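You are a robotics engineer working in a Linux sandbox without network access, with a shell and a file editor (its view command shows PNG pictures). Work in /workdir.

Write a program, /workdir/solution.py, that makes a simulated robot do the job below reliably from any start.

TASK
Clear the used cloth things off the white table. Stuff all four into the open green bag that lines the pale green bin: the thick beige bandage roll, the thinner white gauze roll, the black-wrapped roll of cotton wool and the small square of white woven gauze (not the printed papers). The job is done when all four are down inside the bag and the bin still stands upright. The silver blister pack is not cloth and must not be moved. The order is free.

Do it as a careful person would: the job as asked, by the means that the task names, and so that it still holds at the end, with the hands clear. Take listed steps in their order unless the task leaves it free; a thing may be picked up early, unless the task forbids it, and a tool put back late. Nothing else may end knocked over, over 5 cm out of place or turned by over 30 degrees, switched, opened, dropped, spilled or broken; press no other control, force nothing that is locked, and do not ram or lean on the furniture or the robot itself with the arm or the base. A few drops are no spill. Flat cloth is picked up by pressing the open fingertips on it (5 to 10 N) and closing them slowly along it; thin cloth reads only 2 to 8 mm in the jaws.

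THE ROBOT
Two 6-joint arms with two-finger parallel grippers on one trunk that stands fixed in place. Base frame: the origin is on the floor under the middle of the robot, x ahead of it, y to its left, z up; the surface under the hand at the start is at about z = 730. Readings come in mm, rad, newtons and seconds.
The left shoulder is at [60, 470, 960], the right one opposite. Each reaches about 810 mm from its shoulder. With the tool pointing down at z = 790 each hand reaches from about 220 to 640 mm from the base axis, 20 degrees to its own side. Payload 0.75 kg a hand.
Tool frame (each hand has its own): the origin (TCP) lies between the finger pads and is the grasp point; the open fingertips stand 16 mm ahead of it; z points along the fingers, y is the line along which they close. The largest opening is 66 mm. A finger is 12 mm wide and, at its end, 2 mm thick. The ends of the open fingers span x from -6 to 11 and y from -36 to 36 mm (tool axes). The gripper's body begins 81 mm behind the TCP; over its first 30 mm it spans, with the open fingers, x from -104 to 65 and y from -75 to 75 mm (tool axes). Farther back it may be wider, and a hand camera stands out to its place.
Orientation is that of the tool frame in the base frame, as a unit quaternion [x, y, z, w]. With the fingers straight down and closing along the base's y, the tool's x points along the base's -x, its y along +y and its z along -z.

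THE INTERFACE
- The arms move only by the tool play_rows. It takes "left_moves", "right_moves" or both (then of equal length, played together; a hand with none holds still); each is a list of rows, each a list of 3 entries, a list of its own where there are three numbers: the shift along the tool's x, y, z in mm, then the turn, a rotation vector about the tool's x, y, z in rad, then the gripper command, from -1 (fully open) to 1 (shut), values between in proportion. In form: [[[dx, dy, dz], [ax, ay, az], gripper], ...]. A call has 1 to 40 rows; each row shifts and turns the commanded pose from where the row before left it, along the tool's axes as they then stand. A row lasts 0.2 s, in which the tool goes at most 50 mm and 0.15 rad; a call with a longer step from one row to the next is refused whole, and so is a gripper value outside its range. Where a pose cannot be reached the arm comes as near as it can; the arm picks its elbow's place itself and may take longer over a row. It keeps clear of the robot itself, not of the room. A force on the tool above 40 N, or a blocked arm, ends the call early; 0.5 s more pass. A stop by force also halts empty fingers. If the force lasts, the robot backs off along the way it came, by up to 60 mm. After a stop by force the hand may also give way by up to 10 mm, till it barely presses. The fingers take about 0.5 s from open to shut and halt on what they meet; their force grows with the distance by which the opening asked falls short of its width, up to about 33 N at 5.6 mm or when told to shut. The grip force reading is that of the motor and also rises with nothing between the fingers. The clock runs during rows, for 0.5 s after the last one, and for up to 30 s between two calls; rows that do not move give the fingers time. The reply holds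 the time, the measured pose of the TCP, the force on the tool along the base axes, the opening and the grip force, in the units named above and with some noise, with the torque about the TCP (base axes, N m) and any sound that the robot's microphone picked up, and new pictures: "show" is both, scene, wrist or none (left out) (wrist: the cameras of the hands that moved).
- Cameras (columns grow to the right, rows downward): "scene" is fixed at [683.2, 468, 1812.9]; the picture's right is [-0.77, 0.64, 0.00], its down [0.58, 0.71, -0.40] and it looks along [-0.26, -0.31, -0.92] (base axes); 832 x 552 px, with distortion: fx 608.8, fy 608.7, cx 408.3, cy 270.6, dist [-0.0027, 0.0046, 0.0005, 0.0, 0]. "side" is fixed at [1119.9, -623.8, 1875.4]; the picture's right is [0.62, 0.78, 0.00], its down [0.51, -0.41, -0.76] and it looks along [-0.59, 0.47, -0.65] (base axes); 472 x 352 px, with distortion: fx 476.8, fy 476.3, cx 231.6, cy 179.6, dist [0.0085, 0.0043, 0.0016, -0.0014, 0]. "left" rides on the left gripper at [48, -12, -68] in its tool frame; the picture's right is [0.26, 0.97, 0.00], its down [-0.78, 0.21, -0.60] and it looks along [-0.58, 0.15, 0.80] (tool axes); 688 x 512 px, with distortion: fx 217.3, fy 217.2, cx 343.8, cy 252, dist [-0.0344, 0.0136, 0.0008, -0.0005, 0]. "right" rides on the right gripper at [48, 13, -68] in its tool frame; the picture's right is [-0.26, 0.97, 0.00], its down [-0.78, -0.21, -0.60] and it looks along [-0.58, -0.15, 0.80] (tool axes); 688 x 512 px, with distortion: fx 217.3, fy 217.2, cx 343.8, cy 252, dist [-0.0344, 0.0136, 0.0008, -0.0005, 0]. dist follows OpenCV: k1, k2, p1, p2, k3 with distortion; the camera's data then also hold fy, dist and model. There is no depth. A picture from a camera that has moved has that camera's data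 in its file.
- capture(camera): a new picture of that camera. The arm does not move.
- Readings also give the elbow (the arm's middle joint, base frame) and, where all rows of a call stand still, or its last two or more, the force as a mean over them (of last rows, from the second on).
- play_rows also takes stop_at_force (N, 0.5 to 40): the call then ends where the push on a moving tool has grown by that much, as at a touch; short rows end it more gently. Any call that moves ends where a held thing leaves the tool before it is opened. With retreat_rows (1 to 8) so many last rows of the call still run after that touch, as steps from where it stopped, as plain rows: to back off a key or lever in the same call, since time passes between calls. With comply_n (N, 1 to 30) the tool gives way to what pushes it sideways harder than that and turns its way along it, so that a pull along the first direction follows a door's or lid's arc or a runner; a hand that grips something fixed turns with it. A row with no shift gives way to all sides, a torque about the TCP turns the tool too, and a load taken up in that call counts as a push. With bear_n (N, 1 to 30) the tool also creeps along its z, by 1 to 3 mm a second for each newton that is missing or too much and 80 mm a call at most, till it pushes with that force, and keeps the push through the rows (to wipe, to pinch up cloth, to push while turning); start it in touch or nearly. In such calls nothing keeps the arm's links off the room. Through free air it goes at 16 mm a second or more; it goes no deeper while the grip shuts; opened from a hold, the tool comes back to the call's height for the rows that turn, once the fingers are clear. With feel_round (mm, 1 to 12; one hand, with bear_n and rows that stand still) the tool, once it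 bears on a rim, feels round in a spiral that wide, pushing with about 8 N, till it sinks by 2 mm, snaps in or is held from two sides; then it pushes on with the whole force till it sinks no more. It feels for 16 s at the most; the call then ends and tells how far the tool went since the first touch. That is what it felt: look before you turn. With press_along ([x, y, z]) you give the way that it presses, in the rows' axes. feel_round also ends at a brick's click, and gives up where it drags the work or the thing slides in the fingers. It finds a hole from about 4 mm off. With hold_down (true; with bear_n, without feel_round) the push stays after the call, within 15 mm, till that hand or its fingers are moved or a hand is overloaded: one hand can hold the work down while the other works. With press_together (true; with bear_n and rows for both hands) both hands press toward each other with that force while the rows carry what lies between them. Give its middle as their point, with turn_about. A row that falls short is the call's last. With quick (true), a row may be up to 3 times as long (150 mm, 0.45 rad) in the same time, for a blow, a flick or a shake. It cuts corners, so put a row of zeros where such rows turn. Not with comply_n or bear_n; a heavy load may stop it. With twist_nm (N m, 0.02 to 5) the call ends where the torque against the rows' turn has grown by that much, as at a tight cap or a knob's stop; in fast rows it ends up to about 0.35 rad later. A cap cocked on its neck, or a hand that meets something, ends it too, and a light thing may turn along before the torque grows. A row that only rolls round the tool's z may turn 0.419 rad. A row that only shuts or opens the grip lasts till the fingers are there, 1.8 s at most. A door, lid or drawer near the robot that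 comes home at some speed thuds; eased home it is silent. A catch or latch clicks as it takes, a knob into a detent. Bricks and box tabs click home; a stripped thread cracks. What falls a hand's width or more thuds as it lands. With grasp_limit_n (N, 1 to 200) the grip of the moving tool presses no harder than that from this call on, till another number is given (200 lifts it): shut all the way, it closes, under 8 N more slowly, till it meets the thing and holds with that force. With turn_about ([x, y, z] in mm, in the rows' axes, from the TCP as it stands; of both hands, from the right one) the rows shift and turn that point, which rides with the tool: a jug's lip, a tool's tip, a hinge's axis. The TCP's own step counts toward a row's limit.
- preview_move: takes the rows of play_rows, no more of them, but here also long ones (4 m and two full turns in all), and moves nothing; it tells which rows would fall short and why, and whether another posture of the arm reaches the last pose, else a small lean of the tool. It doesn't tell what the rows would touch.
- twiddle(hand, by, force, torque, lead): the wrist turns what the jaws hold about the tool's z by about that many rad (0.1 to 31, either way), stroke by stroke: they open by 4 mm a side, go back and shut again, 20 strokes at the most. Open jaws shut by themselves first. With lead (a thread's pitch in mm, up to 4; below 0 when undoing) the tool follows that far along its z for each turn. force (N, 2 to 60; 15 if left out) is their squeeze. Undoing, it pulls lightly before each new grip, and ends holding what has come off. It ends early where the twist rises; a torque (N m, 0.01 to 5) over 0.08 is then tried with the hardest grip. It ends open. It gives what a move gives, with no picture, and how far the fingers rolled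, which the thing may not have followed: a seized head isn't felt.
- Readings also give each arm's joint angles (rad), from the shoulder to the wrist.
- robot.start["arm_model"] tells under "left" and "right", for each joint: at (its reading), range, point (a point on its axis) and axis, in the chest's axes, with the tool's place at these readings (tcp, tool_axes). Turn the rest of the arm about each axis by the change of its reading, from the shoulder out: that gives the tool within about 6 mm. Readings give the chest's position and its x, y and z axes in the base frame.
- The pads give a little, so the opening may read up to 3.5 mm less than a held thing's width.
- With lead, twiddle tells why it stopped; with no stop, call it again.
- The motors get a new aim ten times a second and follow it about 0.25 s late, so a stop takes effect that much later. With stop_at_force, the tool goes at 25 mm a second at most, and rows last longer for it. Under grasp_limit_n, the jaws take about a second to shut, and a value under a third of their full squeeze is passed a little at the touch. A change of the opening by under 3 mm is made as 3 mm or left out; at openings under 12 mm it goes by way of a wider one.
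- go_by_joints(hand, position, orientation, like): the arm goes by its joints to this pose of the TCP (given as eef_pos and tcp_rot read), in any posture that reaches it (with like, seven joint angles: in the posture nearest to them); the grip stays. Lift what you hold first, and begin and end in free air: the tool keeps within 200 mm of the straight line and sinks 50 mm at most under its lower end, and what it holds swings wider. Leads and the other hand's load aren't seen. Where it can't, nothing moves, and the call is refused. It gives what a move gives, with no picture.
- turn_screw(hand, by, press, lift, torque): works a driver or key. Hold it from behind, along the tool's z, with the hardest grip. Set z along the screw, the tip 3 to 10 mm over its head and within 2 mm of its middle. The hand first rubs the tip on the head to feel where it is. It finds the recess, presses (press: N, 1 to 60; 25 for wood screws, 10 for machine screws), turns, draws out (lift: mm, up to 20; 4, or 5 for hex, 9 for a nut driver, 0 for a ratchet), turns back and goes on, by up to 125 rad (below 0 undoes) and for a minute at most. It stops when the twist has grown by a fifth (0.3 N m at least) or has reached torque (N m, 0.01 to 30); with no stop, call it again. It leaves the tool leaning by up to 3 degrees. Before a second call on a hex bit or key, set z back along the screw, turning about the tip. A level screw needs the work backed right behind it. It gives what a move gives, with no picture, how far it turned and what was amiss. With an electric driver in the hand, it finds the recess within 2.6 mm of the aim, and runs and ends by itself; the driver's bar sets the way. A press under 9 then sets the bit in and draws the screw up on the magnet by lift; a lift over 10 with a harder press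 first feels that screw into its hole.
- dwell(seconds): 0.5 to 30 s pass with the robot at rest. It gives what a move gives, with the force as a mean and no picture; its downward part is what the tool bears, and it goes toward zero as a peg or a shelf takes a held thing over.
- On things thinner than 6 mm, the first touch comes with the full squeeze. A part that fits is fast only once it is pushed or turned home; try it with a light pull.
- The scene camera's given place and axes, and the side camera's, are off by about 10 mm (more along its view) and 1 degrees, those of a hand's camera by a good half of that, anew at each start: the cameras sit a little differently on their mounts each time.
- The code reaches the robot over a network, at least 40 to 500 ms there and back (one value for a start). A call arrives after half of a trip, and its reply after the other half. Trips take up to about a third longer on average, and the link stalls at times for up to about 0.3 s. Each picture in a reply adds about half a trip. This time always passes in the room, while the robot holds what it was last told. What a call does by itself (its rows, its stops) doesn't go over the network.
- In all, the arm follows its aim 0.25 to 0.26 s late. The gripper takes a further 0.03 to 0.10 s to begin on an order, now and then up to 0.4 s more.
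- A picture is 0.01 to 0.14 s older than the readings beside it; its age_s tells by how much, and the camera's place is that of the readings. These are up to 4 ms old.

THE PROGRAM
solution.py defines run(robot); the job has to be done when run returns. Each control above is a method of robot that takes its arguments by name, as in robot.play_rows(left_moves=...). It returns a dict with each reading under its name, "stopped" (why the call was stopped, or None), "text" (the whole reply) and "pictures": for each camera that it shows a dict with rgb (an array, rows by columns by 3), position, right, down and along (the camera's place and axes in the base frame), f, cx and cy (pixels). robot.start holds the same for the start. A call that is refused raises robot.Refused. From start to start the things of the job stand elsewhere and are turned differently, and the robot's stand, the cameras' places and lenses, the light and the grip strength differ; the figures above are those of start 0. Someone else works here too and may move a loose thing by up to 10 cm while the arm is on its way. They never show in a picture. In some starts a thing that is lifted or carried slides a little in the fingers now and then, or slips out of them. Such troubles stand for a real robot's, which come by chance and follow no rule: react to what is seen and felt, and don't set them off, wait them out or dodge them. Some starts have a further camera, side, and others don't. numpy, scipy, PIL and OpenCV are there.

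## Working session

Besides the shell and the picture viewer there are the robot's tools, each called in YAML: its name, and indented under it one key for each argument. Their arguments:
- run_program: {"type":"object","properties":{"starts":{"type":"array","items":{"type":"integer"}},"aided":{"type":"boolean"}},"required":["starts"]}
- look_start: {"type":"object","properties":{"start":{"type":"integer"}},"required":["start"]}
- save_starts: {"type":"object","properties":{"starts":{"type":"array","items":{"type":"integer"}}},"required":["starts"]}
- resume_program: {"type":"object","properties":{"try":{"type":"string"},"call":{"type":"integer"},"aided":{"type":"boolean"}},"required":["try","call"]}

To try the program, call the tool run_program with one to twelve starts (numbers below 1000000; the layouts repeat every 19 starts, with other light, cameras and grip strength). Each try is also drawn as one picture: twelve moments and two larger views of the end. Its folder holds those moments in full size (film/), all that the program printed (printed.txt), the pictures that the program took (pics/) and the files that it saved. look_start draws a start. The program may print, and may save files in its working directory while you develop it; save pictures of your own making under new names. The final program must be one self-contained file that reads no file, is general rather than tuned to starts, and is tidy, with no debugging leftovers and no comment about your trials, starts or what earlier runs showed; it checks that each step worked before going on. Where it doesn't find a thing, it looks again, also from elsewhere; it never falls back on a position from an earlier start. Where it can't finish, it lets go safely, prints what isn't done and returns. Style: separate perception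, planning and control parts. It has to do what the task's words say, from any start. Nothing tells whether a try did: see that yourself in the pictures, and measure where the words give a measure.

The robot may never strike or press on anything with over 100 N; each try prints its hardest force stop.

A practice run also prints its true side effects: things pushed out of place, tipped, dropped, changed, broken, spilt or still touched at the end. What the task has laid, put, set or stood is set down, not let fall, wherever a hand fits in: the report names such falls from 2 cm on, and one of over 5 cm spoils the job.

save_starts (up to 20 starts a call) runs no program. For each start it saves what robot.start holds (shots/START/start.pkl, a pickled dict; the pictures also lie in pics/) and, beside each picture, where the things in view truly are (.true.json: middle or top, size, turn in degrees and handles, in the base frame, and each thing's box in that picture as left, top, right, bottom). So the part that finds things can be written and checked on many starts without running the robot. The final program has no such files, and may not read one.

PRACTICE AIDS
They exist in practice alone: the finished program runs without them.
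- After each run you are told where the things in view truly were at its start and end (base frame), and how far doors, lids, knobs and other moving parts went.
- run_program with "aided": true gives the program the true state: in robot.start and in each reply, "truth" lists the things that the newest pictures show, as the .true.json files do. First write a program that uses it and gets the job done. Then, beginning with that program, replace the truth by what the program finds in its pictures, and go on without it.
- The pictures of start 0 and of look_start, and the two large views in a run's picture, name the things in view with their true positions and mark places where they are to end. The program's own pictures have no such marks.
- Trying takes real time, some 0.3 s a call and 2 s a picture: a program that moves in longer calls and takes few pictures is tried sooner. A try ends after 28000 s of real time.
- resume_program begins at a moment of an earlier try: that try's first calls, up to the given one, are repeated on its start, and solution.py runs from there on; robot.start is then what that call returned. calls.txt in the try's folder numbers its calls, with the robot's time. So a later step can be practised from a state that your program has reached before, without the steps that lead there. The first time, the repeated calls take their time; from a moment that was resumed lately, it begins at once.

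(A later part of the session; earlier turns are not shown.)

```bash
cd /workdir && cat src/6_plan.py src/7_control.py
```

```text
# ======================================================================== Planning

@dataclass
class Stroke:
    """A straight way for a hand, from free air down to where it takes or leaves a thing."""

    tcp: np.ndarray
    axes: np.ndarray
    back: np.ndarray
    cost: float

    def at(self, share):
        return self.tcp + share * self.back

    def entry(self, chain):
        """The posture at the stroke's upper end."""
        return chain.solve(self.at(1), self.axes)


@dataclass
class Hold:
    """A thing in a hand, as a row of balls in the tool's frame."""

    hand: str
    thing: Thing
    grasp: Stroke

    @property
    def points(self):
        if self.thing.kind.flat:
            return np.array([[-15.0, 0, TIP_AHEAD], [15.0, 0, TIP_AHEAD]])
        return (self.thing.spine() - self.grasp.tcp) @ self.grasp.axes

    @property
    def radius(self):
        return 20.0 if self.thing.kind.flat else self.thing.kind.radius


class Space:
    """The room that an arm has between the bin, the rolls and whatever else stands on the table."""

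    LOW_CLUTTER, TALL_CLUTTER = 45.0, 220.0
    ROOMY = 50.0

    def __init__(self, bin_, things):
        self.bin, self.things = bin_, things

    def bin_clearance(self, chain, postures, hold=None):
        fingers, hand, links = arm_points(chain, postures)
        parts = [(fingers, 0), (hand, 0), (links, LINK_RADII)]
        if hold:
            parts.append((placed(hold.points, *chain.tool(postures)), hold.radius))
        return np.min([(self.bin.distance(points) - radius).min(-1) for points, radius in parts], 0)

    def table_clearance(self, chain, postures, kind):
        """The hand's room beside the rolls of other kinds, and its height over the table."""
        fingers, hand, _ = arm_points(chain, postures)
        both, height = np.concatenate([fingers, hand], -2), hand[..., 2].min(-1) - TABLE_Z
        return np.min([height + 20] + [thing.distance(both).min(-1) for thing in self.things
                                       if thing.kind != kind and not thing.kind.flat], 0), height

    def travel_clearance(self, chain, postures, hold, ends):
        """Room on the way: away from its ends, the hand passes over anything that may stand there."""
        points = np.concatenate(arm_points(chain, postures)[:2], -2)
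        away = np.min([np.linalg.norm(points[..., :2] - end[:2], axis=-1) for end in ends], 0)
        above = points[..., 2] - TABLE_Z - np.interp(away, (130, 380), (self.LOW_CLUTTER, self.TALL_CLUTTER))
        return np.minimum(above.min(-1), self.bin_clearance(chain, postures, hold))

    def route(self, chain, start, goal, hold=None):
        """A short way between two postures, with as much room round it as can be had, or None."""
        for seed, room in enumerate((self.ROOMY, 35, 25, 15, 8)):
            path = self._route(chain, np.array([start, goal]), hold, room, np.random.default_rng(seed))
            if path is not None:
                return path
        return None

    def _route(self, chain, ends, hold, room, random):
        """The shortest way through a net of random postures that has this room, or gains it from its ends on."""
        places = chain.tool(ends)[0]
        room_at_ends = self.travel_clearance(chain, ends, hold, places)

        def leg(a, b):
            return np.linspace(a, b, int(np.abs(b - a).max() / 0.05) + 2)

        def roomy(postures):
            from_ends = np.abs(postures[:, None, :5] - ends[:, :5]).max(-1)
            need = np.minimum((room_at_ends + room * from_ends).min(1), room) - 4
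            return self.travel_clearance(chain, postures, hold, places) >= need

        nodes = ends[0] + random.uniform(-0.2, 1.2, (1500, 1)).clip(0, 1) * (ends[1] - ends[0])
        nodes += random.normal(size=nodes.shape) * (0.3, 0.35, 0.35, 0.2, 0.3, 0.2) * random.uniform(0.2, 1, (1500, 1))
        nodes = nodes[chain.margin(nodes) > 0]
        nodes = np.vstack([ends, nodes[roomy(nodes)][:200]])
        marks = np.hstack([chain.tool(nodes)[0], 120 * nodes])
        lengths = np.linalg.norm(marks[:, None] - marks, axis=-1) + 25
        for _ in range(600):
            before = dijkstra(lengths, indices=1, return_predecessors=True)[1]
            if before[0] < 0:
                break
            path = [0]
            while path[-1] != 1:
                path.append(before[path[-1]])
            legs = {(i, j): leg(nodes[i], nodes[j]) for i, j in zip(path, path[1:])}
            blocked = [pair for pair, postures in legs.items() if not roomy(postures).all()]
            if not blocked:
                return np.vstack(list(legs.values()))
            for i, j in blocked:
                lengths[i, j] = lengths[j, i] = np.inf
        return None


def straight(chain, start, end):
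    """Postures along the straight line between two tool poses."""
    share = np.linspace(0, 1, 17)[1:]
    axes = Slerp([0, 1], Rotation.from_matrix([start[1], end[1]]))(share).as_matrix()
    return chain.solve(start[0] + np.outer(share, end[0] - start[0]), axes)


TIP_HEIGHT = 7.0
STROKE_LENGTH = 100.0
UNFIT = 100.0


def unfit(*reserves):
    """A prohibitive cost wherever one of the reserves is negative, sloping towards where none is."""
    lack = sum(np.maximum(-reserve, 0) for reserve in reserves)
    return np.where(lack > 0, UNFIT + lack, 0)


def pinch_poses(thing, rows):
    """Poses with both fingertips on a flat thing, and how awkward they are."""
    yaw, lean = rows.T
    axes = downward(yaw, lean)
    tcp = thing.centre - axes @ (2.5, 0, TIP_AHEAD) + 8.5 * np.abs(np.sin(lean))[:, None] * UP
    narrowness = 1 - thing.kind.width / thing.kind.length
    return tcp, axes, 3 * lean**2 + 4 * narrowness * np.sin(yaw - thing.yaw)**2


def grip_poses(thing, rows):
    """Poses with the open fingers on both sides of a roll, and how awkward they are."""
    way, lean, tilt, skew, slide, extra = rows.T
    upright = turn(2, thing.yaw + np.pi * np.round(way) + skew) @ turn(0, tilt)
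    axes = upright @ turn(1, np.pi - lean)
    tcp = thing.centre + np.outer(slide * thing.kind.length, heading(thing.yaw))
    rise = np.maximum(TABLE_Z + TIP_HEIGHT - placed(FINGER_POINTS, tcp, axes)[..., 2].min(1), 0) / np.cos(tilt) + extra
    tcp += rise[:, None] * upright[..., 2]
    bite = TIP_AHEAD * np.cos(lean) + 6 * np.abs(np.sin(lean)) - rise
    leeway = thing.distance(placed(JAW_POINTS, tcp, axes)).min(1)
    return tcp, axes, (1.2 * lean**2 + 5 * tilt**2 + 3 * skew**2 + 10 * slide**2 + 3 * shortfall(bite, 10)
                       + 3 * shortfall(leeway, 12) + unfit(bite - 2, leeway - 3))


def rate_strokes(chain, space, kind, tcp, axes, back, awkwardness):
    """The cost of strokes down to the table: their awkwardness, strained postures and lack of room."""
    postures = np.stack([chain.solve(tcp + share * back, axes) for share in (0, 0.3, 0.65, 1)], 1)
    margin = chain.margin(postures).min(1)
    cost = (awkwardness + shortfall(margin.clip(0), 0.2) + 0.12 * postures[:, 0, 3]**2 + 0.04 * postures[:, 0, 5]**2
            + unfit(100 * margin))
    fit = cost < UNFIT
    by_bin = space.bin_clearance(chain, postures[fit]).min(1)
    by_rolls, height = np.min(space.table_clearance(chain, postures[fit], kind), -1)
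    cost[fit] += (4 * shortfall(by_bin, 45) + 2 * shortfall(by_rolls, 18) + 2 * shortfall(height, 40)
                  + unfit(by_bin - 3, by_rolls - 2, height - 8))
    return cost + 50 * ~fit


def best_stroke(strokes, rate, low, high, **effort):
    """The cheapest of the strokes that rows within bounds stand for, or None if none is fit."""
    best, cost = minimise(rate, low, high, **effort)
    return Stroke(*(part[0] for part in strokes(best[None])[:3]), cost) if cost < UNFIT else None


def plan_grasp(chain, space, thing, near=None):
    """The best way for a hand down to a thing, or None; `near` is a posture to stay close to."""
    if thing.kind.flat:
        poses, low, high = pinch_poses, (-np.pi, -0.7), (np.pi, 0.7)
    else:
        poses, low, high = grip_poses, (0, -1.08, -0.38, -0.6, -0.33, 0), (1, 1.08, 0.38, 0.6, 0.33, 8)

    def strokes(rows):
        tcp, axes, awkwardness = poses(thing, rows[:, 1:])
        back = STROKE_LENGTH * unit(rows[:, :1] * UP - axes[..., 2])
        detour = 0 if near is None else np.linalg.norm(chain.solve(tcp + back, axes) - near, axis=1)
        return tcp, axes, back, awkwardness + 0.2 * np.abs(rows[:, 0]) + detour

    return best_stroke(strokes, lambda rows: rate_strokes(chain, space, thing.kind, *strokes(rows)),
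                       (-0.2, *low), (1.5, *high), first=12000, rounds=10)


def plan_set_down(chain, space, hold, spots):
    """The way to lay a held thing on one of these free spots, well away from the bin, or None."""
    spots = np.array(spots)

    def strokes(rows):
        centre, spin = np.c_[spots[np.int32(rows[:, 0])], np.full(len(rows), hold.thing.centre[2])], turn(2, rows[:, 1])
        tcp = centre + spin @ (hold.grasp.tcp - hold.thing.centre)
        return tcp, spin @ hold.grasp.axes, spin @ hold.grasp.back, 3 * shortfall(space.bin.beside(centre), 220) + centre[:, 0] / 100

    return best_stroke(strokes, lambda rows: rate_strokes(chain, space, hold.thing.kind, *strokes(rows)),
                       (0, -1.5), (len(spots) - 1e-6, 1.5))


def plan_release(chain, space, hold, used):
    """The way down into the bag that brings a held thing nearest to its floor, apart from the `used` places."""
    bin_ = space.bin
    top = bin_.RIM_Z + Space.ROOMY + 10

    def strokes(rows):
        yaw, lean, tilt, x, y, gap = rows.T
        axes = turn(2, chain.azimuth(bin_.place)) @ turn(0, tilt) @ downward(0 * yaw, lean, yaw)
        below = hold.radius - (hold.points @ axes[:, 2].T).min(0)
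        bottom = bin_.FLOOR_Z + gap
        tcp = np.column_stack([bin_.place[0] + x, bin_.place[1] + y, bottom + below])
        return tcp, axes, np.outer(top - bottom, UP)

    def rate(rows):
        tcp, axes, back = strokes(rows)
        postures = np.stack([chain.solve(tcp + share * back, axes) for share in (0, 0.2, 0.5, 1)], 1)
        room = space.bin_clearance(chain, postures, hold).min(1)
        crowding = sum(shortfall(np.linalg.norm(tcp[:, :2] - place[:2], axis=1), 60) for place in used)
        return (6 * shortfall(room, 26) + rows[:, 5] / 20 + 0.06 * rows[:, 0]**2 + 0.5 * crowding
                + unfit(room - 6, 100 * chain.margin(postures).min(1)))

    return best_stroke(strokes, rate, (-2.6, -0.2, -0.2, -45, -45, 0), (2.6, 0.2, 0.2, 45, 45, 170), rounds=12)


def plan_look(chain, space, place, twist=0.0, distance=380.0):
    """A posture with room round it in which the fingers point at a place on the table, or None."""
    target = np.append(place, TABLE_Z)

    def postures(rows):
        axes = downward(chain.azimuth(target) + rows[:, 0], rows[:, 1], twist)
        return chain.solve(target - distance * rows[:, 2:] * axes[..., 2], axes)

    def rate(rows):
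        room = space.travel_clearance(chain, postures(rows), None, [target])
        return (((rows - (0, 0.2, 1))**2).sum(1)
                + unfit(100 * (chain.margin(postures(rows)) - 0.1), room - Space.ROOMY))

    best, cost = minimise(rate, (-0.8, -0.3, 0.6), (0.8, 1.0, 1.5), first=600, brood=100)
    return postures(best[None])[0] if cost < UNFIT else None


# ======================================================================== Control

class Setback(Exception):
    """A step did not work out."""


class Link:
    """The way to the robot; keeps its newest reading."""

    def __init__(self, robot):
        self.robot, self.reading = robot, robot.start

    def play(self, hand, rows, show="none", **options):
        """Plays rows for one hand; gives the reason if they were stopped on the way."""
        try:
            self.reading = self.robot.play_rows(**{f"{hand}_moves": rows}, show=show, **options)
        except self.robot.Refused as refusal:
            return f"refused: {refusal}"
        return self.reading["stopped"]


class Arm:
    """Moves one hand through true postures, allowing for the sag and the friction of its soft joints."""

    ROW_TURN, MOST_ROWS = 0.11, 40
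    FRICTION, REVERSAL = np.radians([0.25, 1.0, 0.5, 0.3, 0.4, 0.3]), np.radians(1.0)
    PRESS = 6.5
    MOST_LAG, MOST_PUSH = 6.0, 12.0
    EMPTY_OPENING = 0.9

    def __init__(self, link, chain):
        self.link, self.chain, self.hand = link, chain, chain.hand
        self.aim = chain.tool(self.angles)
        self.drag = np.zeros(6)
        self.grip = -1.0

    @property
    def angles(self):
        return self.chain.angles(self.link.reading)

    @property
    def posture(self):
        return self.angles + self.chain.offsets

    @property
    def pose(self):
        return self.chain.tool(self.posture)

    @property
    def opening(self):
        return self.link.reading[f"{self.hand}_opening"]

    @property
    def holding(self):
        return self.grip == 1 and self.opening > self.EMPTY_OPENING

    def is_near(self, tcp, axes):
        return np.linalg.norm(self.pose[0] - tcp) < 30 and np.linalg.norm(rotation_vector(self.pose[1].T @ axes)) < 0.25

    def _play(self, poses, grips, show="none", **options):
        poses = [self.aim, *poses]
        rows = [[((tcp - start) @ axes).tolist(), rotation_vector(axes.T @ turned).tolist(), grip]
                for (start, axes), (tcp, turned), grip in zip(poses, poses[1:], grips)]
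        stopped = self.link.play(self.hand, rows, show, **options)
        self.aim, self.grip = poses[-1], grips[-1]
        if stopped:
            self.aim, self.drag = self.chain.tool(self.angles), np.zeros(6)
            raise Setback(f"the {self.hand} arm stopped: {stopped[:90]}")

    def _work_fingers(self, grips, **options):
        self._play([self.aim] * len(grips), grips, **options)

    def _aims(self, postures):
        """The angles to aim at: ahead of the postures by the present sag, and by friction as joints reverse."""
        lead = self.chain.solve(*self.aim) - self.posture - self.FRICTION * self.drag
        aims = []
        for posture, travel in zip(postures, np.diff(postures, axis=0, prepend=[self.posture])):
            self.drag = np.clip(self.drag + travel / self.REVERSAL, -1, 1)
            aims.append(posture + lead + self.FRICTION * self.drag)
        return np.array(aims)

    def _paced(self, aims, step):
        """Poses through these angles, one to a row, that begin and end slowly."""
        tcps, tools = self.chain.tool(aims)
        tcps, tools = np.vstack([[self.aim[0]], tcps]), Rotation.from_matrix(np.vstack([[self.aim[1]], tools]))
        sizes = np.maximum(np.linalg.norm(np.diff(tcps, axis=0), axis=1) / step,
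                           (tools[:-1].inv() * tools[1:]).magnitude() / self.ROW_TURN)
        along = np.append(0, np.cumsum(sizes + 1e-6))
        count = int(along[-1]) + 3
        pace = np.minimum(np.minimum(np.arange(1, count + 1), np.arange(count, 0, -1)), 3)
        marks = np.minimum(np.cumsum(pace) / pace.sum() * along[-1], along[-1])
        return list(zip(np.column_stack([np.interp(marks, along, column) for column in tcps.T]),
                        Slerp(along, tools)(marks).as_matrix()))

    def follow(self, postures, step=30.0):
        """Plays a path at `step` a row at the most."""
        poses = self._paced(self._aims(postures), step)
        for first in range(0, len(poses), self.MOST_ROWS):
            self._play(poses[first:first + self.MOST_ROWS], [self.grip] * self.MOST_ROWS)

    def slide(self, stroke, shares):
        """Goes along a stroke in stages, each of which makes up for the error of the one before."""
        for share in shares:
            self.follow(straight(self.chain, self.pose, (stroke.at(share), stroke.axes)), 20.0)

    def descend(self, stroke, shares):
        """Slides down a stroke, and gives up where the hand stays behind and is pushed up."""
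        for share in shares:
            self.slide(stroke, [share])
            lag = (self.pose[0] - stroke.at(share)) @ unit(stroke.back)
            if lag > self.MOST_LAG and self.link.reading[f"{self.hand}_ft_force"][2] > self.MOST_PUSH:
                raise Setback(f"something is in the {self.hand} hand's way")

    def _bear(self, grips):
        """Sinks until the hand presses lightly, and keeps that up while the fingers work; tells how far it sank."""
        height = self.pose[0][2]
        self._work_fingers(grips, bear_n=self.PRESS, press_along=(-UP @ self.aim[1]).tolist())
        sunk = height - self.pose[0][2]
        self.aim = self.aim[0] - sunk * UP, self.aim[1]
        return sunk

    def set_down(self, lowest):
        """Sinks until the held thing bears on something, or the hand is down at this height."""
        while self.pose[0][2] > lowest and self._bear([self.grip] * 8) > 6:
            pass

    def pinch(self):
        """Presses the fingertips on the table and draws them together slowly."""
        self._bear([self.grip] * 14 + np.linspace(self.grip, 1, 16).tolist() + [1.0] * 3)

    def grasp(self):
        self._work_fingers([-0.5, 0.0, 0.5] + [1.0] * 4)

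    def open(self, opening=FULL_OPENING):
        self._work_fingers([1 - 2 * opening / FULL_OPENING] * 4)

    def photograph(self, show):
        self._work_fingers([self.grip], show=show)
        return self.link.reading
```

```bash
cd /workdir && sed -n 62,100p src/2_calib.py; cat vv.py tr.sh ed.py build.py; ls runs; ./tr.sh 010_start101 | tail -70
```

```text
    def colour_at(self, colour, points):
        """A colour's share at points on the table, and each point's weight: nil if hidden, more if near."""
        values, seen = self.sample(np.dstack([getattr(self.colours, colour), self.colours.bag]), points)
        sharpness = np.minimum(self.focal[0] / np.linalg.norm(points - self.position, axis=-1), 1.5)
        return values[..., 0], sharpness * (seen & (values[..., 1] < 0.5))

    def block_arm(self, chain, posture):
        """Marks the pixels that an arm may cover."""
        fingers, hand, links = arm_points(chain, posture)
        points = np.vstack([fingers, hand, links])
        radii = np.append(np.full(len(fingers) + len(hand), 28.0), LINK_RADII + 22)
        depths = (points - self.position) @ self.axes[:, 2]
        mask = np.uint8(self.blocked)
        for pixel, radius, depth in zip(self.project(points), radii, depths):
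            if depth > 100:
                cv2.circle(mask, np.int32(pixel).tolist(), int(radius * self.focal[0] / depth), 1, -1)
        self.blocked = mask > 0

    def brightness(self):
        """Grey values, as a share of the bright surfaces' value."""
        grey = cv2.GaussianBlur(self.rgb.mean(2, dtype=np.float32), (0, 0), 0.7)
        return grey / max(float(np.percentile(grey[~self.blocked], 88)), 1.0)


def ramp(values, start, full):
    return np.clip((values - start) / (full - start), 0, 1)


class Colours:
    """How much each pixel of a view looks like each of the materials, judged against the table's white."""

    TABLE = TableGrid((280, -330), (720, 560), 4.0)

    def __init__(self, view, known_tint=None):
        red, green, blue = np.moveaxis(np.log(cv2.GaussianBlur(np.float32(view.rgb), (0, 0), 1.0) + 4), -1, 0)
        tones = np.dstack([(red + green + blue) / 3, (red + green) / 2 - blue, green - (red + blue) / 2])
        samples, seen = view.sample(tones, self.TABLE.points(TABLE_Z))
        self.tint = self._table_tint(samples[seen], known_tint) if seen.any() else known_tint
from lib import *
import pickle,glob
np.set_printoptions(suppress=True,precision=1,linewidth=200)
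def loadviews(d):
    out=[]
    for t,vs,T in pickle.load(open(f'{d}/views.pkl','rb')):
        V=[]
        for x in vs:
            v=View.__new__(View);v.__dict__.update(x);v.rgb=cv2.imdecode(v.rgb,1);v.blocked=cv2.imdecode(v.blocked,0)>0;V.append(v)
        out.append((t,V,T))
    return out
def colour(v):
    if v.colours is None: v.colours=Colours(v,v.tint)
    return v
def bright(v): return np.uint8(np.clip(v.rgb[...,::-1]*(200/np.percentile(v.rgb,92)),0,255)).copy()
def evid(v):
    c=colour(v).colours;e=np.dstack([c.black+c.pale,c.green+c.pale,c.brown+c.pale]).clip(0,1);e[v.blocked]=e[v.blocked]*.3+.3
    return np.uint8(e*255)
def tile(ims,nc,w=688,h=512):
    o=[]
    for im in ims:
        s=min(w/im.shape[1],h/im.shape[0]);im=cv2.resize(im,None,fx=s,fy=s,interpolation=cv2.INTER_AREA);c=np.zeros((h,w,3),np.uint8);c[:im.shape[0],:im.shape[1]]=im[:h,:w];o.append(c)
    while len(o)%nc:o.append(o[0]*0)
    cv2.imwrite('v/a.png',np.vstack([np.hstack(o[i:i+nc]) for i in range(0,len(o),nc)]))
if __name__=='__main__':
    import sys
    L=loadviews(glob.glob('runs/'+sys.argv[1])[0]);ims=[]
    for a in sys.argv[2:]:
        for v in L[int(a.rstrip('h'))][1]:
            if a[-1]=='h' and v.camera not in HANDS: continue
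            ims+=[bright(v)]+([evid(v)] if v.tint else [])
    tile(ims,4,400,300) if len(ims)>4 else tile(ims,2)
#!/bin/bash
# short trace
for d in "$@"; do for f in /workdir/runs/$d/trace.txt; do echo "== $f"; grep -v -e '  mv ' -e '  views' $f | sed 's/array//g;s/np.float64//g;s/  */ /g' | cut -c1-${W:-200}; done; done
def sub(p,*pairs):
    p='/workdir/'+p;s=open(p).read()
    for a,b in pairs:
        assert s.count(a)==1,(p,a,s.count(a))
        s=s.replace(a,b)
    open(p,'w').write(s)
def between(p,a,b,new):
    p='/workdir/'+p;s=open(p).read();i=s.index(a);j=s.index(b,i) if b else len(s)
    open(p,'w').write(s[:i]+new+s[j:])
import glob,sys
src=''.join(open(f).read() for f in sorted(glob.glob('/workdir/src/[0-9]*.py'))).rstrip('\n')+'\n'
open('/workdir/lib.py','w').write(src)
if len(sys.argv)>1:
    open('/workdir/solution.py','w').write(src+('' if sys.argv[1]=='final' else '\n\n'+open(sys.argv[1]).read()))
002_start2
003_start3
004_start11
004_start14
004_start19
004_start20
004_start23
004_start26
004_start27
004_start29
004_start3
004_start35
004_start37
004_start51
005_start0
006_start0
007_start0
008_start0
008_start11
008_start18
009_start22
009_start30
009_start33
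009_start48
009_start56
010_start101
010_start102
010_start103
010_start104
010_start107
010_start108
 399.4 bin (([518.2, 333.9]), 9) 0.177 (([-0.8, -0.1]), -1)
 399.4 bin (([517.9, 333.8]), 9) 0.177 (([-1.1, -0.2]), -1)
 405.1 bin (([518.9, 334.7]), 9) 0.180 (([-0.1, 0.7]), -1)
 411.1 bin (([518.2, 334.7]), 9) 0.137 (([-0.8, 0.7]), -1)
 417.4 bin (([517.1, 333.9]), 9) 0.124 (([-1.9, -0.1]), -1)
 417.4 !! step the bin is not to be made out
 417.4 STOW (([497.3, 340. , 799.9]), (1.6), 15)
 424.0 bin (([517.1, 334.2]), 10) 0.170 (([-1.9, 0.2]), 0)
 424.0 bin (([517.1, 334.3]), 10) 0.170 (([-1.9, 0.3]), 0)
 430.0 bin (([519.2, 334.9]), 9) 0.178 (([0.2, 0.9]), -1)
 436.0 bin (([518. , 334.8]), 9) 0.142 (([-1. , 0.8]), -1)
 442.5 bin (([517.2, 334.4]), 9) 0.127 (([-1.8, 0.4]), -1)
 442.5 !! step the bin is not to be made out
 442.5 STOW (([504.2, 343.1, 796.9]), (1.7), 15)
 448.9 bin (([517.5, 334.8]), 9) 0.160 (([-1.5, 0.8]), -1)
 448.9 bin (([517.2, 334.6]), 10) 0.160 (([-1.8, 0.6]), 0)
 455.1 bin (([518. , 335.3]), 9) 0.172 (([-1. , 1.3]), -1)
 461.2 bin (([518. , 335.2]), 9) 0.137 (([-1. , 1.2]), -1)
 467.6 bin (([516.5, 335. ]), 8) 0.124 (([-2.5, 1. ]), -2)
 467.6 !! step the bin is not to be made out
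 467.6 STOW (([502.2, 341.5, 797.1]), (1.7), 15)
 473.9 bin (([517.6, 334.5]), 9) 0.175 (([-1.4, 0.5]), -1)
 473.9 bin (([517.6, 334.4]), 9) 0.175 (([-1.4, 0.4]), -1)
 479.7 bin (([519.2, 335.3]), 8) 0.180 (([0.2, 1.3]), -2)
 485.7 bin (([518.2, 335.4]), 9) 0.139 (([-0.8, 1.4]), -1)
 492.5 bin (([516.9, 334.8]), 9) 0.127 (([-2.1, 0.8]), -1)
 492.5 !! step the bin is not to be made out
 492.5 STOW (([497.8, 340.4, 798.8]), (1.6), 15)
 499.1 bin (([517.8, 335.5]), 10) 0.163 (([-1.2, 1.5]), 0)
 499.1 bin (([517.6, 335. ]), 10) 0.163 (([-1.4, 1. ]), 0)
 505.3 bin (([518.8, 335.6]), 9) 0.176 (([-0.2, 1.6]), -1)
 511.4 bin (([518.5, 335.6]), 9) 0.138 (([-0.5, 1.6]), -1)
 517.9 bin (([516.7, 334.9]), 9) 0.122 (([-2.3, 0.9]), -1)
 517.9 !! step the bin is not to be made out
 517.9 STOW (([498.3, 343.1, 798.8]), (1.6), 15)
 524.4 bin (([517.1, 334.5]), 8) 0.172 (([-1.9, 0.5]), -2)
 524.4 bin (([516.5, 334.5]), 9) 0.172 (([-2.5, 0.5]), -1)
 530.8 bin (([518.3, 335.3]), 9) 0.180 (([-0.7, 1.3]), -1)
 537.2 bin (([517.9, 335.1]), 9) 0.143 (([-1.1, 1.1]), -1)
 544.9 bin (([516.5, 334.8]), 9) 0.127 (([-2.5, 0.8]), -1)
 544.9 !! step the bin is not to be made out
 544.9 STOW (([503. , 350. , 787.4]), (1.6), 15)
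 552.9 bin (([517.4, 333. ]), 9) 0.169 (([-1.6, -1. ]), -1)
 552.9 bin (([517.5, 330.3]), 8) 0.171 (([-1.5, -3.7]), -2)
 560.5 bin (([517.6, 334.9]), 9) 0.173 (([-1.4, 0.9]), -1)
 566.7 bin (([517.4, 335.2]), 9) 0.139 (([-1.6, 1.2]), -1)
 573.4 bin (([515.8, 334.9]), 9) 0.130 (([-3.2, 0.9]), -1)
 573.4 !! step the bin is not to be made out
 573.4 STOW (([498. , 345.3, 798.4]), (1.6), 15)
 579.7 bin (([516.2, 335. ]), 8) 0.183 (([-2.8, 1. ]), -2)
 579.7 bin (([516.5, 335.1]), 9) 0.183 (([-2.5, 1.1]), -1)
 585.8 bin (([518.6, 335.6]), 9) 0.182 (([-0.4, 1.6]), -1)
 592.1 bin (([517.8, 335.7]), 9) 0.145 (([-1.2, 1.7]), -1)
 600.6 bin (([516.4, 334.8]), 9) 0.132 (([-2.6, 0.8]), -1)
 600.6 !! step the bin is not to be made out
 600.6 STOW (([501.6, 349.7, 787.3]), (1.6), 15)
 610.2 bin (([517.4, 330.8]), 8) 0.166 (([-1.6, -3.2]), -2)
 610.2 bin (([517.3, 331.3]), 8) 0.166 (([-1.7, -2.7]), -2)
 618.4 bin (([517.6, 334.8]), 8) 0.167 (([-1.4, 0.8]), -2)
 624.8 bin (([517.1, 335.8]), 9) 0.132 (([-1.9, 1.8]), -1)
 631.7 bin (([516.1, 335.4]), 9) 0.127 (([-2.9, 1.4]), -1)
 631.7 !! step the bin is not to be made out
 638.4 EXTRA
 642.3 BAG {'black': 415, 'brown': 2209, 'pale': 2271}
 648.9 found gauze r [ 614.1 -356.4] 88 s0.49 e[ 114.1 -655.4] | cotton [318.8 555.3] -0 s0.45 e[-39.2 508.3] | gauze sF [ 435.7 -311.5] -17 s0.36 e[ -78.3 -651.5]
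 657.7 found gauze r [ 615.3 -349.8] 82 s0.50 e[ 115.3 -648.8] | cotton [343.5 91.9] 88 s0.41 e[ -3.5 -432.1] | gauze sF [ 428.5 -309.6] 149 s0.34 e[ -85.5 -649.6]
 666.8 found gauze r [ 615.6 -349.3] 82 s0.52 e[ 115.6 -648.3] | cotton [343.5 91.8] 88 s0.41 e[-254.5 -151.2] | gauze sF [ 431. -306.6] 148 s0.35 e[ -83. -646.6]
 683.2 found gauze r [ 615.2 -349.1] 82 s0.51 e[ 115.2 -648.1] | cotton [320.5 548.3] 179 s0.37 e[ 5.5 76.3] | bandage [263.1 424.4] 73 s0.31 e[-273.9 113.4] | gauze sF [ 431. -306.2] 151 s0.29 e[ -83
 693.8 found gauze r [ 614.6 -348. ] 83 s0.47 e[ 114.6 -647. ] | cotton [321. 548.2] -1 s0.36 e[ 6. 76.2] | bandage [263.4 424. ] 74 s0.34 e[-273.6 113. ]
 704.2 END cpu 234 {'left': ([ 0.5, -0.5, 1.2, 0.2, -0.4, -1. ]), 'right': ([ 0.2, -0.2, 0. , 0.1, -0.8, -0.1])}
```

```bash
cd /workdir && export OMP_NUM_THREADS=1; grep -n -B3 -A3 'not to be' runs/010_start101/trace.txt | head -30; grep -n -e 'STOW' -e 'views' -e ' bin ' runs/010_start101/trace.txt | cut -c1-160 | sed -n 20,50p
```

```text
130- 294.8    mv l [ 506.1  284.7 1097.5] err [-3.   1.6 -4.6] 0.8 F [-19.1   8.7 -12.1] op 27.0
131- 295.9   views 25 [('scene', 178), ('left', 107)] [array([-0.2, -0.4,  0.1])]
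132- 295.9   bin (array([518. , 333.8]), 9) 0.124 (array([-1. , -0.2]), -1)
133: 295.9   !! step the bin is not to be made out
134- 295.9 STOW (array([501.5, 336.5, 797.6]), np.float64(1.7), 15)
135- 300.7    mv l [ 498.2  338.  1111.8] err [-3.3  1.5 -1.8] 0.9 F [-24.3   6.3 -15.3] op 27.0
136- 301.7   views 26 [('scene', 167), ('left', 95)] [array([-0.1, -0.2,  0.2])]
--
145- 318.2    mv l [ 505.   280.5 1096.7] err [-4.1 -2.4 -5.4] 0.7 F [-19.4   9.1 -12.3] op 27.0
146- 319.3   views 29 [('scene', 158), ('left', 167)] [array([-0.5, -0.2,  0.1])]
147- 319.3   bin (array([517.3, 334. ]), 8) 0.121 (array([-1.7,  0. ]), -2)
148: 319.3   !! step the bin is not to be made out
149- 319.3 STOW (array([498.7, 339.7, 799.2]), np.float64(1.6), 15)
150- 324.5    mv l [ 493.6  344.3 1111.2] err [-5.1  4.6 -3.4] 1.0 F [-24.4   6.2 -15.1] op 27.0
151- 325.5   views 30 [('scene', 161), ('left', 69)] [array([-0.1, -0.1,  0.2])]
--
160- 343.0    mv l [ 504.8  281.6 1096.6] err [-4.  -1.5 -5.4] 0.6 F [-19.4   8.5 -13.1] op 27.0
161- 344.0   views 33 [('scene', 158), ('left', 160)] [array([-0.2, -0. ,  0.2])]
162- 344.0   bin (array([517.3, 333.4]), 9) 0.122 (array([-1.7, -0.6]), -1)
163: 344.0   !! step the bin is not to be made out
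164- 344.0 STOW (array([496.6, 352.4, 797.4]), np.float64(1.7), 13)
165- 349.0    mv l [ 491.8  352.9 1108.8] err [-4.8  0.5 -4.6] 1.1 F [-19.9   6.6 -13.2] op 27.0
166- 350.1   views 34 [('scene', 135), ('left', 17)] [array([-0. , -0.3,  0.3])]
--
175- 367.1    mv l [ 505.6  283.9 1095.1] err [-3.3  0.5 -7. ] 0.8 F [-19.4   8.3 -12.4] op 27.0
176- 368.1   views 37 [('scene', 122), ('left', 143)] [array([-0.2, -0.2,  0.2])]
177- 368.1   bin (array([517.7, 334.2]), 9) 0.125 (array([-1.3,  0.2]), -1)
178: 368.1   !! step the bin is not to be made out
179- 368.1 STOW (array([500.1, 341.4, 798.5]), np.float64(1.6), 15)
180- 373.3    mv l [ 495.5  346.1 1110.2] err [-4.6  4.7 -4.1] 0.7 F [-25.4   5.1 -15.6] op 27.0
78: 182.1   views 15 [('left', 18)] [array([ 0.2,  0.2, -0.6])]
88: 198.3 STOW (array([514.3, 315. , 784.4]), np.float64(1.5), 15)
90: 210.2   views 17 [('scene', 167), ('left', 142)] [array([-0.2, -0.1,  0.3])]
91: 210.2   bin (array([519.7, 333.6]), 8) 0.058 (array([ 0.7, -0.4]), -2)
100: 238.6   views 18 [('left', 159)] [array([0.5, 0.4, 0.8])]
104: 246.3   views 19 [('left', 0)] [array([0., 0., 0.])]
109: 252.2   views 20 [('left', 18)] [array([ 0.3, -0. ,  0.2])]
119: 268.3 STOW (array([536. , 349.9, 787.6]), np.float64(1.6), 15)
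121: 275.2   views 22 [('scene', 161), ('left', 84)] [array([-0.5, -0.3,  0.2])]
122: 275.2   bin (array([516.3, 333.4]), 9) 0.138 (array([-2.7, -0.6]), -1)
123: 275.2   bin (array([517.8, 333.3]), 9) 0.138 (array([-1.2, -0.7]), -1)
125: 281.9   views 23 [('scene', 175), ('left', 44)] [array([-0.4,  0. ,  0. ])]
126: 281.9   bin (array([519.3, 334. ]), 9) 0.153 (array([0.3, 0. ]), -1)
128: 288.6   views 24 [('scene', 147), ('left', 20)] [array([ 0.3,  0.5, -0.6])]
129: 288.6   bin (array([519. , 334.2]), 9) 0.129 (array([0. , 0.2]), -1)
131: 295.9   views 25 [('scene', 178), ('left', 107)] [array([-0.2, -0.4,  0.1])]
132: 295.9   bin (array([518. , 333.8]), 9) 0.124 (array([-1. , -0.2]), -1)
133: 295.9   !! step the bin is not to be made out
134: 295.9 STOW (array([501.5, 336.5, 797.6]), np.float64(1.7), 15)
136: 301.7   views 26 [('scene', 167), ('left', 95)] [array([-0.1, -0.2,  0.2])]
137: 301.7   bin (array([519.1, 333.4]), 8) 0.174 (array([ 0.1, -0.6]), -2)
138: 301.7   bin (array([519.1, 333.5]), 8) 0.174 (array([ 0.1, -0.5]), -2)
140: 307.3   views 27 [('scene', 178), ('left', 49)] [array([-0.4, -0.3, -0.1])]
141: 307.3   bin (array([520., 334.]), 8) 0.171 (array([ 1., -0.]), -2)
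143: 313.0   views 28 [('scene', 142), ('left', 14)] [array([ 0.3,  0.5, -0.5])]
144: 313.0   bin (array([518.9, 334.1]), 9) 0.128 (array([-0.1,  0.1]), -1)
146: 319.3   views 29 [('scene', 158), ('left', 167)] [array([-0.5, -0.2,  0.1])]
147: 319.3   bin (array([517.3, 334. ]), 8) 0.121 (array([-1.7,  0. ]), -2)
148: 319.3   !! step the bin is not to be made out
149: 319.3 STOW (array([498.7, 339.7, 799.2]), np.float64(1.6), 15)
151: 325.5   views 30 [('scene', 161), ('left', 69)] [array([-0.1, -0.1,  0.2])]
```

```bash
cd /workdir && for s in 102 103 104 107 108; do ./tr.sh 010_start$s | grep -e == -e ' bin ' -e SET -e BAG -e '!!' -e '##' -e STOW| head -24 | cut -c1-130; done
```

```text
== /workdir/runs/010_start102/trace.txt
 0.0 bin (([501.7, 323.2]), 171) 0.050 (([ 2.7, -1.8]), -5)
 17.5 bin (([499.6, 325.7]), 174) 0.050 (([0.6, 0.7]), -2)
 54.1 STOW (([499.8, 327.6, 765.9]), (1.5), 13)
 61.8 bin (([496.2, 329.6]), 175) 0.156 (([-2.8, 4.6]), -1)
 61.8 bin (([496.2, 329.5]), 175) 0.156 (([-2.8, 4.5]), -1)
 69.8 bin (([495.6, 329.6]), 176) 0.091 (([-3.4, 4.6]), 0)
 69.8 STOW (([485.4, 330.8, 763.2]), (1.6), 13)
 78.8 bin (([495.3, 326.6]), 176) 0.146 (([-3.7, 1.6]), 0)
 78.8 bin (([495.4, 326.8]), 176) 0.146 (([-3.6, 1.8]), 0)
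 86.7 bin (([495.3, 328.3]), 175) 0.093 (([-3.7, 3.3]), -1)
 86.7 STOW (([501.8, 325.6, 766. ]), (1.5), 13)
 94.9 bin (([493.4, 330.3]), 176) 0.145 (([-5.6, 5.3]), 0)
 94.9 bin (([493.5, 330.4]), 176) 0.145 (([-5.5, 5.4]), 0)
 102.4 bin (([493.9, 329.6]), 176) 0.091 (([-5.1, 4.6]), 0)
 102.4 !! step no way into the bag
 102.4 STOW (([505.5, 331. , 765.7]), (1.6), 13)
 111.7 bin (([492.6, 331.8]), 175) 0.159 (([-6.4, 6.8]), -1)
 111.7 bin (([492.6, 331.7]), 176) 0.159 (([-6.4, 6.7]), 0)
 119.4 bin (([492.7, 329.5]), 176) 0.096 (([-6.3, 4.5]), 0)
 119.4 STOW (([498.6, 327.1, 765.6]), (1.4), 14)
 127.6 bin (([492.2, 330.7]), 175) 0.137 (([-6.8, 5.7]), -1)
 127.6 bin (([493.6, 331.4]), 177) 0.137 (([-5.4, 6.4]), 1)
 135.0 bin (([492.9, 329.3]), 176) 0.085 (([-6.1, 4.3]), 0)
== /workdir/runs/010_start103/trace.txt
 0.0 bin (([395.8, 366.2]), 164) 0.013 (([-8.2, -5.8]), 0)
 16.8 bin (([399.5, 366.6]), 165) 0.025 (([-4.5, -5.4]), 1)
 58.3 STOW (([404.7, 353.5, 775.4]), (1.0), 15)
 65.5 bin (([399.4, 367.3]), 164) 0.014 (([-4.6, -4.7]), 0)
 82.9 SET [409.1 350.3 755.4] F [0.3 0.8 7. ]
 92.6 BAG {'black': 67, 'brown': 0, 'pale': 2518}
 118.6 STOW (([419.1, 359.5, 768.6]), (1.7), 14)
 125.0 bin (([399.3, 368. ]), 163) 0.057 (([-4.7, -4. ]), -1)
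 140.3 SET [422.9 356.8 768.2] F [2.7 0.3 7.5]
 150.1 BAG {'black': 174, 'brown': 0, 'pale': 4320}
 176.3 STOW (([394.8, 392.2, 788.3]), (1.5), 13)
 183.5 bin (([398.9, 366.3]), 164) 0.028 (([-5.1, -5.7]), 0)
 200.9 SET [400.4 391.5 774.9] F [ 3.4 -0.8 10.5]
 210.9 BAG {'black': 56, 'brown': 3963, 'pale': 4565}
 238.0 STOW (([381.4, 370.4, 793.7]), (1.6), 16)
 250.9 bin (([397.6, 369.9]), 165) 0.009 (([-6.4, -2.1]), 1)
 268.4 SET [385.4 369.4 784.8] F [ 0.3 -0.6 9.5]
 278.7 BAG {'black': 3061, 'brown': 4198, 'pale': 2475}
 294.3 BAG {'black': 3155, 'brown': 4025, 'pale': 4423}
== /workdir/runs/010_start104/trace.txt
 0.0 bin (([413.6, 371.4]), 202) 0.026 (([-11.4, 7.4]), 1)
 17.9 bin (([419.7, 368.8]), 201) 0.030 (([-5.3, 4.8]), 0)
 64.0 STOW (([429.1, 381. , 774.5]), (1.2), 15)
 71.8 bin (([417. , 367.9]), 200) 0.020 (([-8. , 3.9]), -1)
 89.3 SET [435.1 376.8 770.5] F [ 3.3 -2.1 5.8]
 99.9 BAG {'black': 46, 'brown': 0, 'pale': 2332}
 129.7 STOW (([410. , 371.1, 769.4]), (1.5), 15)
 141.0 bin (([414. , 367.8]), 198) 0.008 (([-11. , 3.8]), -3)
 160.7 SET [414.8 369.1 759.3] F [-1.5 0.1 12.8]
 170.9 BAG {'black': 90, 'brown': 11, 'pale': 4043}
 201.9 STOW (([404.1, 378.7, 775.7]), (1.9), 14)
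 209.3 bin (([416.8, 368.1]), 199) 0.011 (([-8.2, 4.1]), -2)
 228.8 SET [407.4 376.7 797.5] F [ 2.5 -2.8 12.5]
 238.7 BAG {'black': 6, 'brown': 4162, 'pale': 2409}
 273.2 STOW (([421.7, 352.1, 788.2]), (1.3), 16)
 282.2 bin (([421.1, 368. ]), 200) 0.024 (([-3.9, 4. ]), -1)
 301.7 SET [427.5 344.7 816.9] F [ 3.6 -0.4 11. ]
 311.4 BAG {'black': 2146, 'brown': 3880, 'pale': 3864}
 325.6 BAG {'black': 1973, 'brown': 3244, 'pale': 3704}
== /workdir/runs/010_start107/trace.txt
 0.0 bin (([427.7, 364.6]), 52) 0.037 (([-4.3, -4.4]), 0)
 17.9 bin (([426.3, 364.9]), 51) 0.038 (([-5.7, -4.1]), -1)
 59.3 STOW (([434.2, 372.6, 774.9]), (1.1), 15)
 66.7 bin (([428.5, 364.7]), 50) 0.119 (([-3.5, -4.3]), -2)
 84.0 SET [439.5 374.5 772.9] F [ 5. -2.6 5.8]
 94.2 BAG {'black': 44, 'brown': 0, 'pale': 0}
 125.5 STOW (([414.2, 372.4, 767.7]), (1.6), 15)
 135.3 bin (([429.1, 365.1]), 51) 0.060 (([-2.9, -3.9]), -1)
 154.5 SET [418.9 374.8 759. ] F [-1.5 0.6 13.2]
 164.4 BAG {'black': 79, 'brown': 9, 'pale': 4696}
 194.7 STOW (([424. , 349.2, 778.2]), (1.9), 14)
 203.3 bin (([426.8, 364.4]), 52) 0.081 (([-5.2, -4.6]), 0)
 220.3 SET [427.9 347.3 776.1] F [ 5.5 -0.6 5.5]
 230.2 BAG {'black': 167, 'brown': 4174, 'pale': 3532}
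 265.1 STOW (([436.4, 361. , 788.7]), (1.7), 16)
 277.0 bin (([425. , 365.1]), 50) 0.082 (([-7. , -3.9]), -2)
 296.6 SET [445.4 362.5 815.8] F [ 6. -2.5 10.7]
 306.4 BAG {'black': 2574, 'brown': 2580, 'pale': 2705}
 322.6 BAG {'black': 2479, 'brown': 3743, 'pale': 2878}
== /workdir/runs/010_start108/trace.txt
 0.0 bin (([387.9, 343.8]), 272) 0.026 (([-4.1, -6.2]), -1)
 18.1 bin (([388.2, 347.2]), 273) 0.042 (([-3.8, -2.8]), 0)
 59.0 STOW (([377.7, 352.2, 773.7]), (1.3), 14)
 65.5 bin (([393.2, 346.3]), 272) 0.017 (([ 1.2, -3.7]), -1)
 84.5 SET [383.1 350.9 758.7] F [ 3.3 -1.9 5.3]
 94.5 BAG {'black': 23, 'brown': 0, 'pale': 1901}
 125.3 STOW (([391.3, 333.4, 774.3]), (1.2), 15)
 131.6 bin (([392. , 346.5]), 271) 0.053 (([ 0. , -3.5]), -2)
 150.4 SET [398.9 333.4 764.8] F [ 0.4 0.1 11.2]
 161.1 BAG {'black': 104, 'brown': 34, 'pale': 4093}
 189.1 STOW (([392.1, 353. , 773.4]), (1.7), 15)
 195.2 bin (([393.1, 346.7]), 272) 0.020 (([ 1.1, -3.3]), -1)
 214.2 SET [399.2 353.6 782.9] F [ 2.5 -0.5 11.9]
 224.2 BAG {'black': 27, 'brown': 3634, 'pale': 2538}
 252.6 STOW (([370.9, 368.7, 797.8]), (1.8), 14)
 259.2 bin (([391.9, 345.7]), 272) 0.089 (([-0.1, -4.3]), -1)
 278.5 SET [375.3 368.8 836.3] F [ 1.9 -0.4 10.8]
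 288.5 BAG {'black': 1011, 'brown': 4524, 'pale': 3763}
 302.7 BAG {'black': 2407, 'brown': 4700, 'pale': 3096}
```

```bash
cd /workdir && export OMP_NUM_THREADS=1; python3 build.py; python3 vv.py 010_start101 22 26; cp v/a.png v/b.png; grep -n views runs/010_start102/trace.txt | sed -n 5,12p | cut -c1-100
```

```text
13:  32.1   views 4 [('left', 117)] [array([-0.2, -0.4,  0.1])]
18:  37.9   views 5 [('left', 106)] [array([-0.1,  0. , -0.2])]
30:  61.8   views 7 [('scene', 231), ('left', 132)] [array([0.1, 0.2, 0.2])]
34:  69.8   views 8 [('scene', 237), ('left', 128)] [array([-0.4, -0.6, -0.4])]
38:  78.8   views 9 [('scene', 245), ('left', 145)] [array([ 0.3, -0.5,  0.5])]
42:  86.7   views 10 [('scene', 227), ('left', 150)] [array([ 0.3, -0.4, -0.7])]
46:  94.9   views 11 [('scene', 212), ('left', 130)] [array([ 0. ,  0.1, -0. ])]
50: 102.4   views 12 [('scene', 276), ('left', 129)] [array([-0. , -0.2, -0.2])]
```

View /workdir/v/b.png

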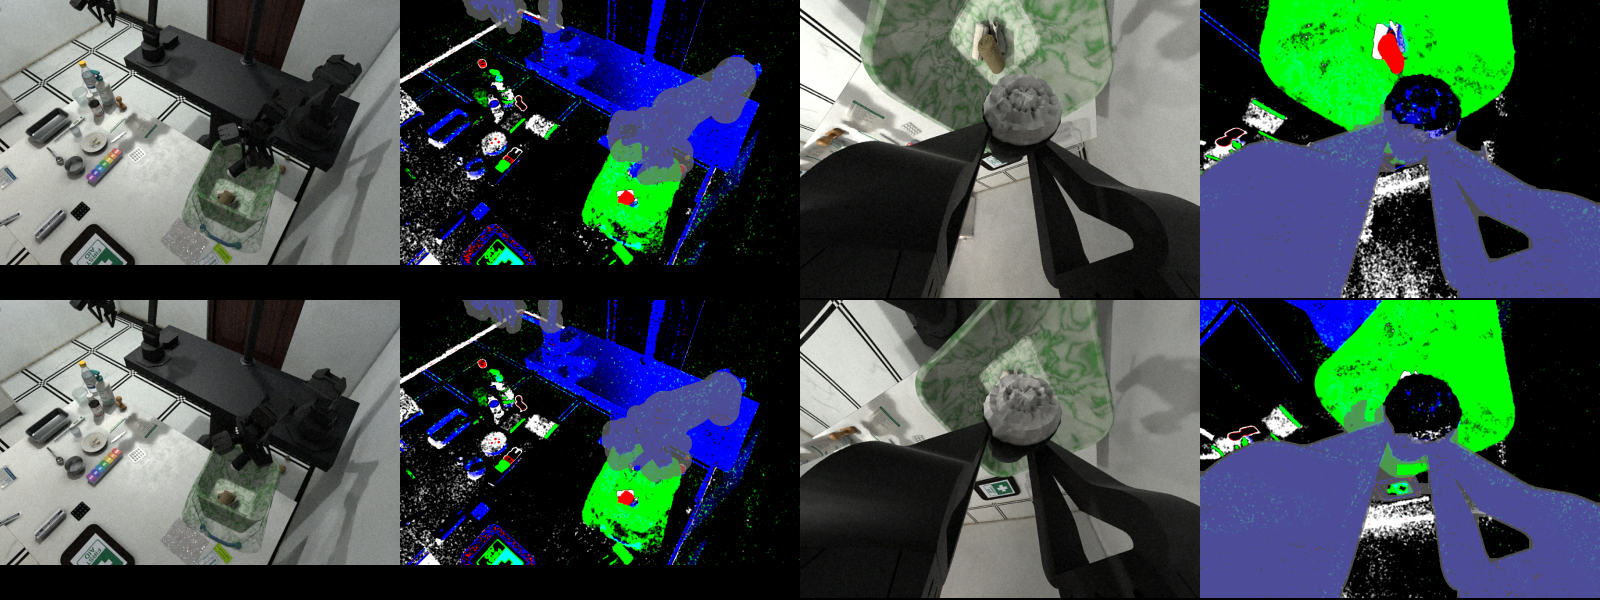

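```bash
cd /workdir && export OMP_NUM_THREADS=1; python3 vv.py 010_start102 7 8; cp v/a.png v/b.png; ./tr.sh 010_start102 | head -14;  ./tr.sh 010_start102 | tail -32
```

```text
== /workdir/runs/010_start102/trace.txt
 0.0 bin (([501.7, 323.2]), 171) 0.050 (([ 2.7, -1.8]), -5)
 17.5 bin (([499.6, 325.7]), 174) 0.050 (([0.6, 0.7]), -2)
 17.5 found gauze r [421.5 78.5] 91 s0.84 e[ 1.5 -1.5] | gauze s [422.4 -41.5] 111 s0.83 e[ 2.4 -1.5] | bandage [561.5 78.8] 196 s0.80 e[ 2.5 -1.2] | cotton [550.4 -27.6] 180 s0.72 e[0.4 1.4]
 17.5 PICK left gauze roll cost 0.3
 32.1 found gauze r [419.4 81.5] 92 s0.97 e[-0.6 1.5] | gauze s [419.9 -36.8] 112 s0.93 e[-0.1 3.2]
 32.1 lined [419.5 79.6 753.1] cost 0.3 lean 1 tilt 0 clear 45
 37.9 found gauze r [418.3 83. ] 93 s0.98 e[-1.7 3. ] | gauze s [420.6 -36.7] 20 s0.96 e[0.6 3.3]
 50.0 GRIP op 21.2 off [ 1.5 -0.2 0.4] shifted [2. 0. 0.]
 54.1 STOW (([499.8, 327.6, 765.9]), (1.5), 13)
 61.8 bin (([496.2, 329.6]), 175) 0.156 (([-2.8, 4.6]), -1)
 61.8 bin (([496.2, 329.5]), 175) 0.156 (([-2.8, 4.5]), -1)
 69.8 bin (([495.6, 329.6]), 176) 0.091 (([-3.4, 4.6]), 0)
 69.8 STOW (([485.4, 330.8, 763.2]), (1.6), 13)
 638.2 bin (([488.4, 327.4]), 177) 0.143 (([-10.6, 2.4]), 1)
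 645.0 bin (([486.2, 327.9]), 175) 0.135 (([-12.8, 2.9]), -1)
 645.0 !! step the bin is not to be made out
 645.0 STOW (([475.7, 312.3, 788.4]), (1.7), 15)
 651.4 bin (([487.9, 328.2]), 174) 0.140 (([-11.1, 3.2]), -2)
 651.4 bin (([487.4, 328.2]), 174) 0.140 (([-11.6, 3.2]), -2)
 657.7 bin (([487.4, 328.5]), 175) 0.152 (([-11.6, 3.5]), -1)
 664.0 bin (([486.8, 328.3]), 176) 0.137 (([-12.2, 3.3]), 0)
 670.8 bin (([485.7, 327.7]), 175) 0.136 (([-13.3, 2.7]), -1)
 670.8 !! step the bin is not to be made out
 670.8 STOW (([477.2, 316.6, 793.1]), (1.8), 15)
 678.6 bin (([489.9, 328.8]), 176) 0.177 (([-9.1, 3.8]), 0)
 678.6 bin (([490.1, 328.4]), 177) 0.177 (([-8.9, 3.4]), 1)
 686.1 bin (([490. , 328.5]), 176) 0.172 (([-9. , 3.5]), 0)
 692.6 bin (([488. , 327.3]), 177) 0.140 (([-11. , 2.3]), 1)
 699.6 bin (([486.4, 327.2]), 176) 0.133 (([-12.6, 2.2]), 0)
 699.6 !! step the bin is not to be made out
 699.6 STOW (([470.5, 337.6, 794.6]), (1.8), 15)
 706.7 bin (([487.5, 326.6]), 176) 0.135 (([-11.5, 1.6]), 0)
 706.7 bin (([487.8, 326.7]), 176) 0.135 (([-11.2, 1.7]), 0)
 713.5 bin (([488.2, 327.9]), 175) 0.152 (([-10.8, 2.9]), -1)
 720.5 bin (([487.6, 328.5]), 176) 0.140 (([-11.4, 3.5]), 0)
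 728.2 bin (([486.5, 327.8]), 175) 0.135 (([-12.5, 2.8]), -1)
 728.2 !! step the bin is not to be made out
 735.3 EXTRA
 739.0 BAG {'black': 65, 'brown': 0, 'pale': 2189}
 745.9 found gauze r [ 600.4 -352.6] 81 s0.53 e[ 142.4 -672.6] | cotton [313. 550.6] -11 s0.42 e[-53. 501.6] | gauze sF [ 813.1 -293.1] 124 s0.41 e[ 326.1 -600.1]
 755.1 found gauze r [ 604.1 -346.8] 75 s0.51 e[ 146.1 -666.8] | gauze sF [ 813.8 -299.2] 109 s0.42 e[ 326.8 -606.2] | cotton [311.9 546.8] 179 s0.34 e[-6.1 33.8]
 765.7 found gauze r [ 603.7 -351.7] 82 s0.51 e[ 145.7 -671.7] | gauze sF [ 818. -299.2] 117 s0.41 e[ 331. -606.2] | cotton [313.6 550.1] -10 s0.36 e[-275.4 318.1]
 781.8 found gauze r [ 604. -349.5] 79 s0.51 e[ 146. -669.5] | cotton [312.3 547.5] -1 s0.40 e[-0.7 77.5] | gauze sF [ 818. -299.1] 117 s0.39 e[ 331. -606.1] | bandage [222. 424.6] 90 s0.28 e[-307. 13
 792.8 found gauze r [ 604.8 -350.2] 81 s0.49 e[ 146.8 -670.2] | cotton [311.5 546.8] -1 s0.41 e[-1.5 76.8] | gauze sF [ 814.9 -294.2] 125 s0.37 e[ 327.9 -601.2] | bandage [221.7 421.9] 91 s0.31 e[-30
 803.3 END cpu 278 {'left': ([-0.8, -0.6, 1. , 3.2, 1.6, -2. ]), 'right': ([ 0.3, -0.3, -0.2, 0.7, 1.2, 0.5])}
```

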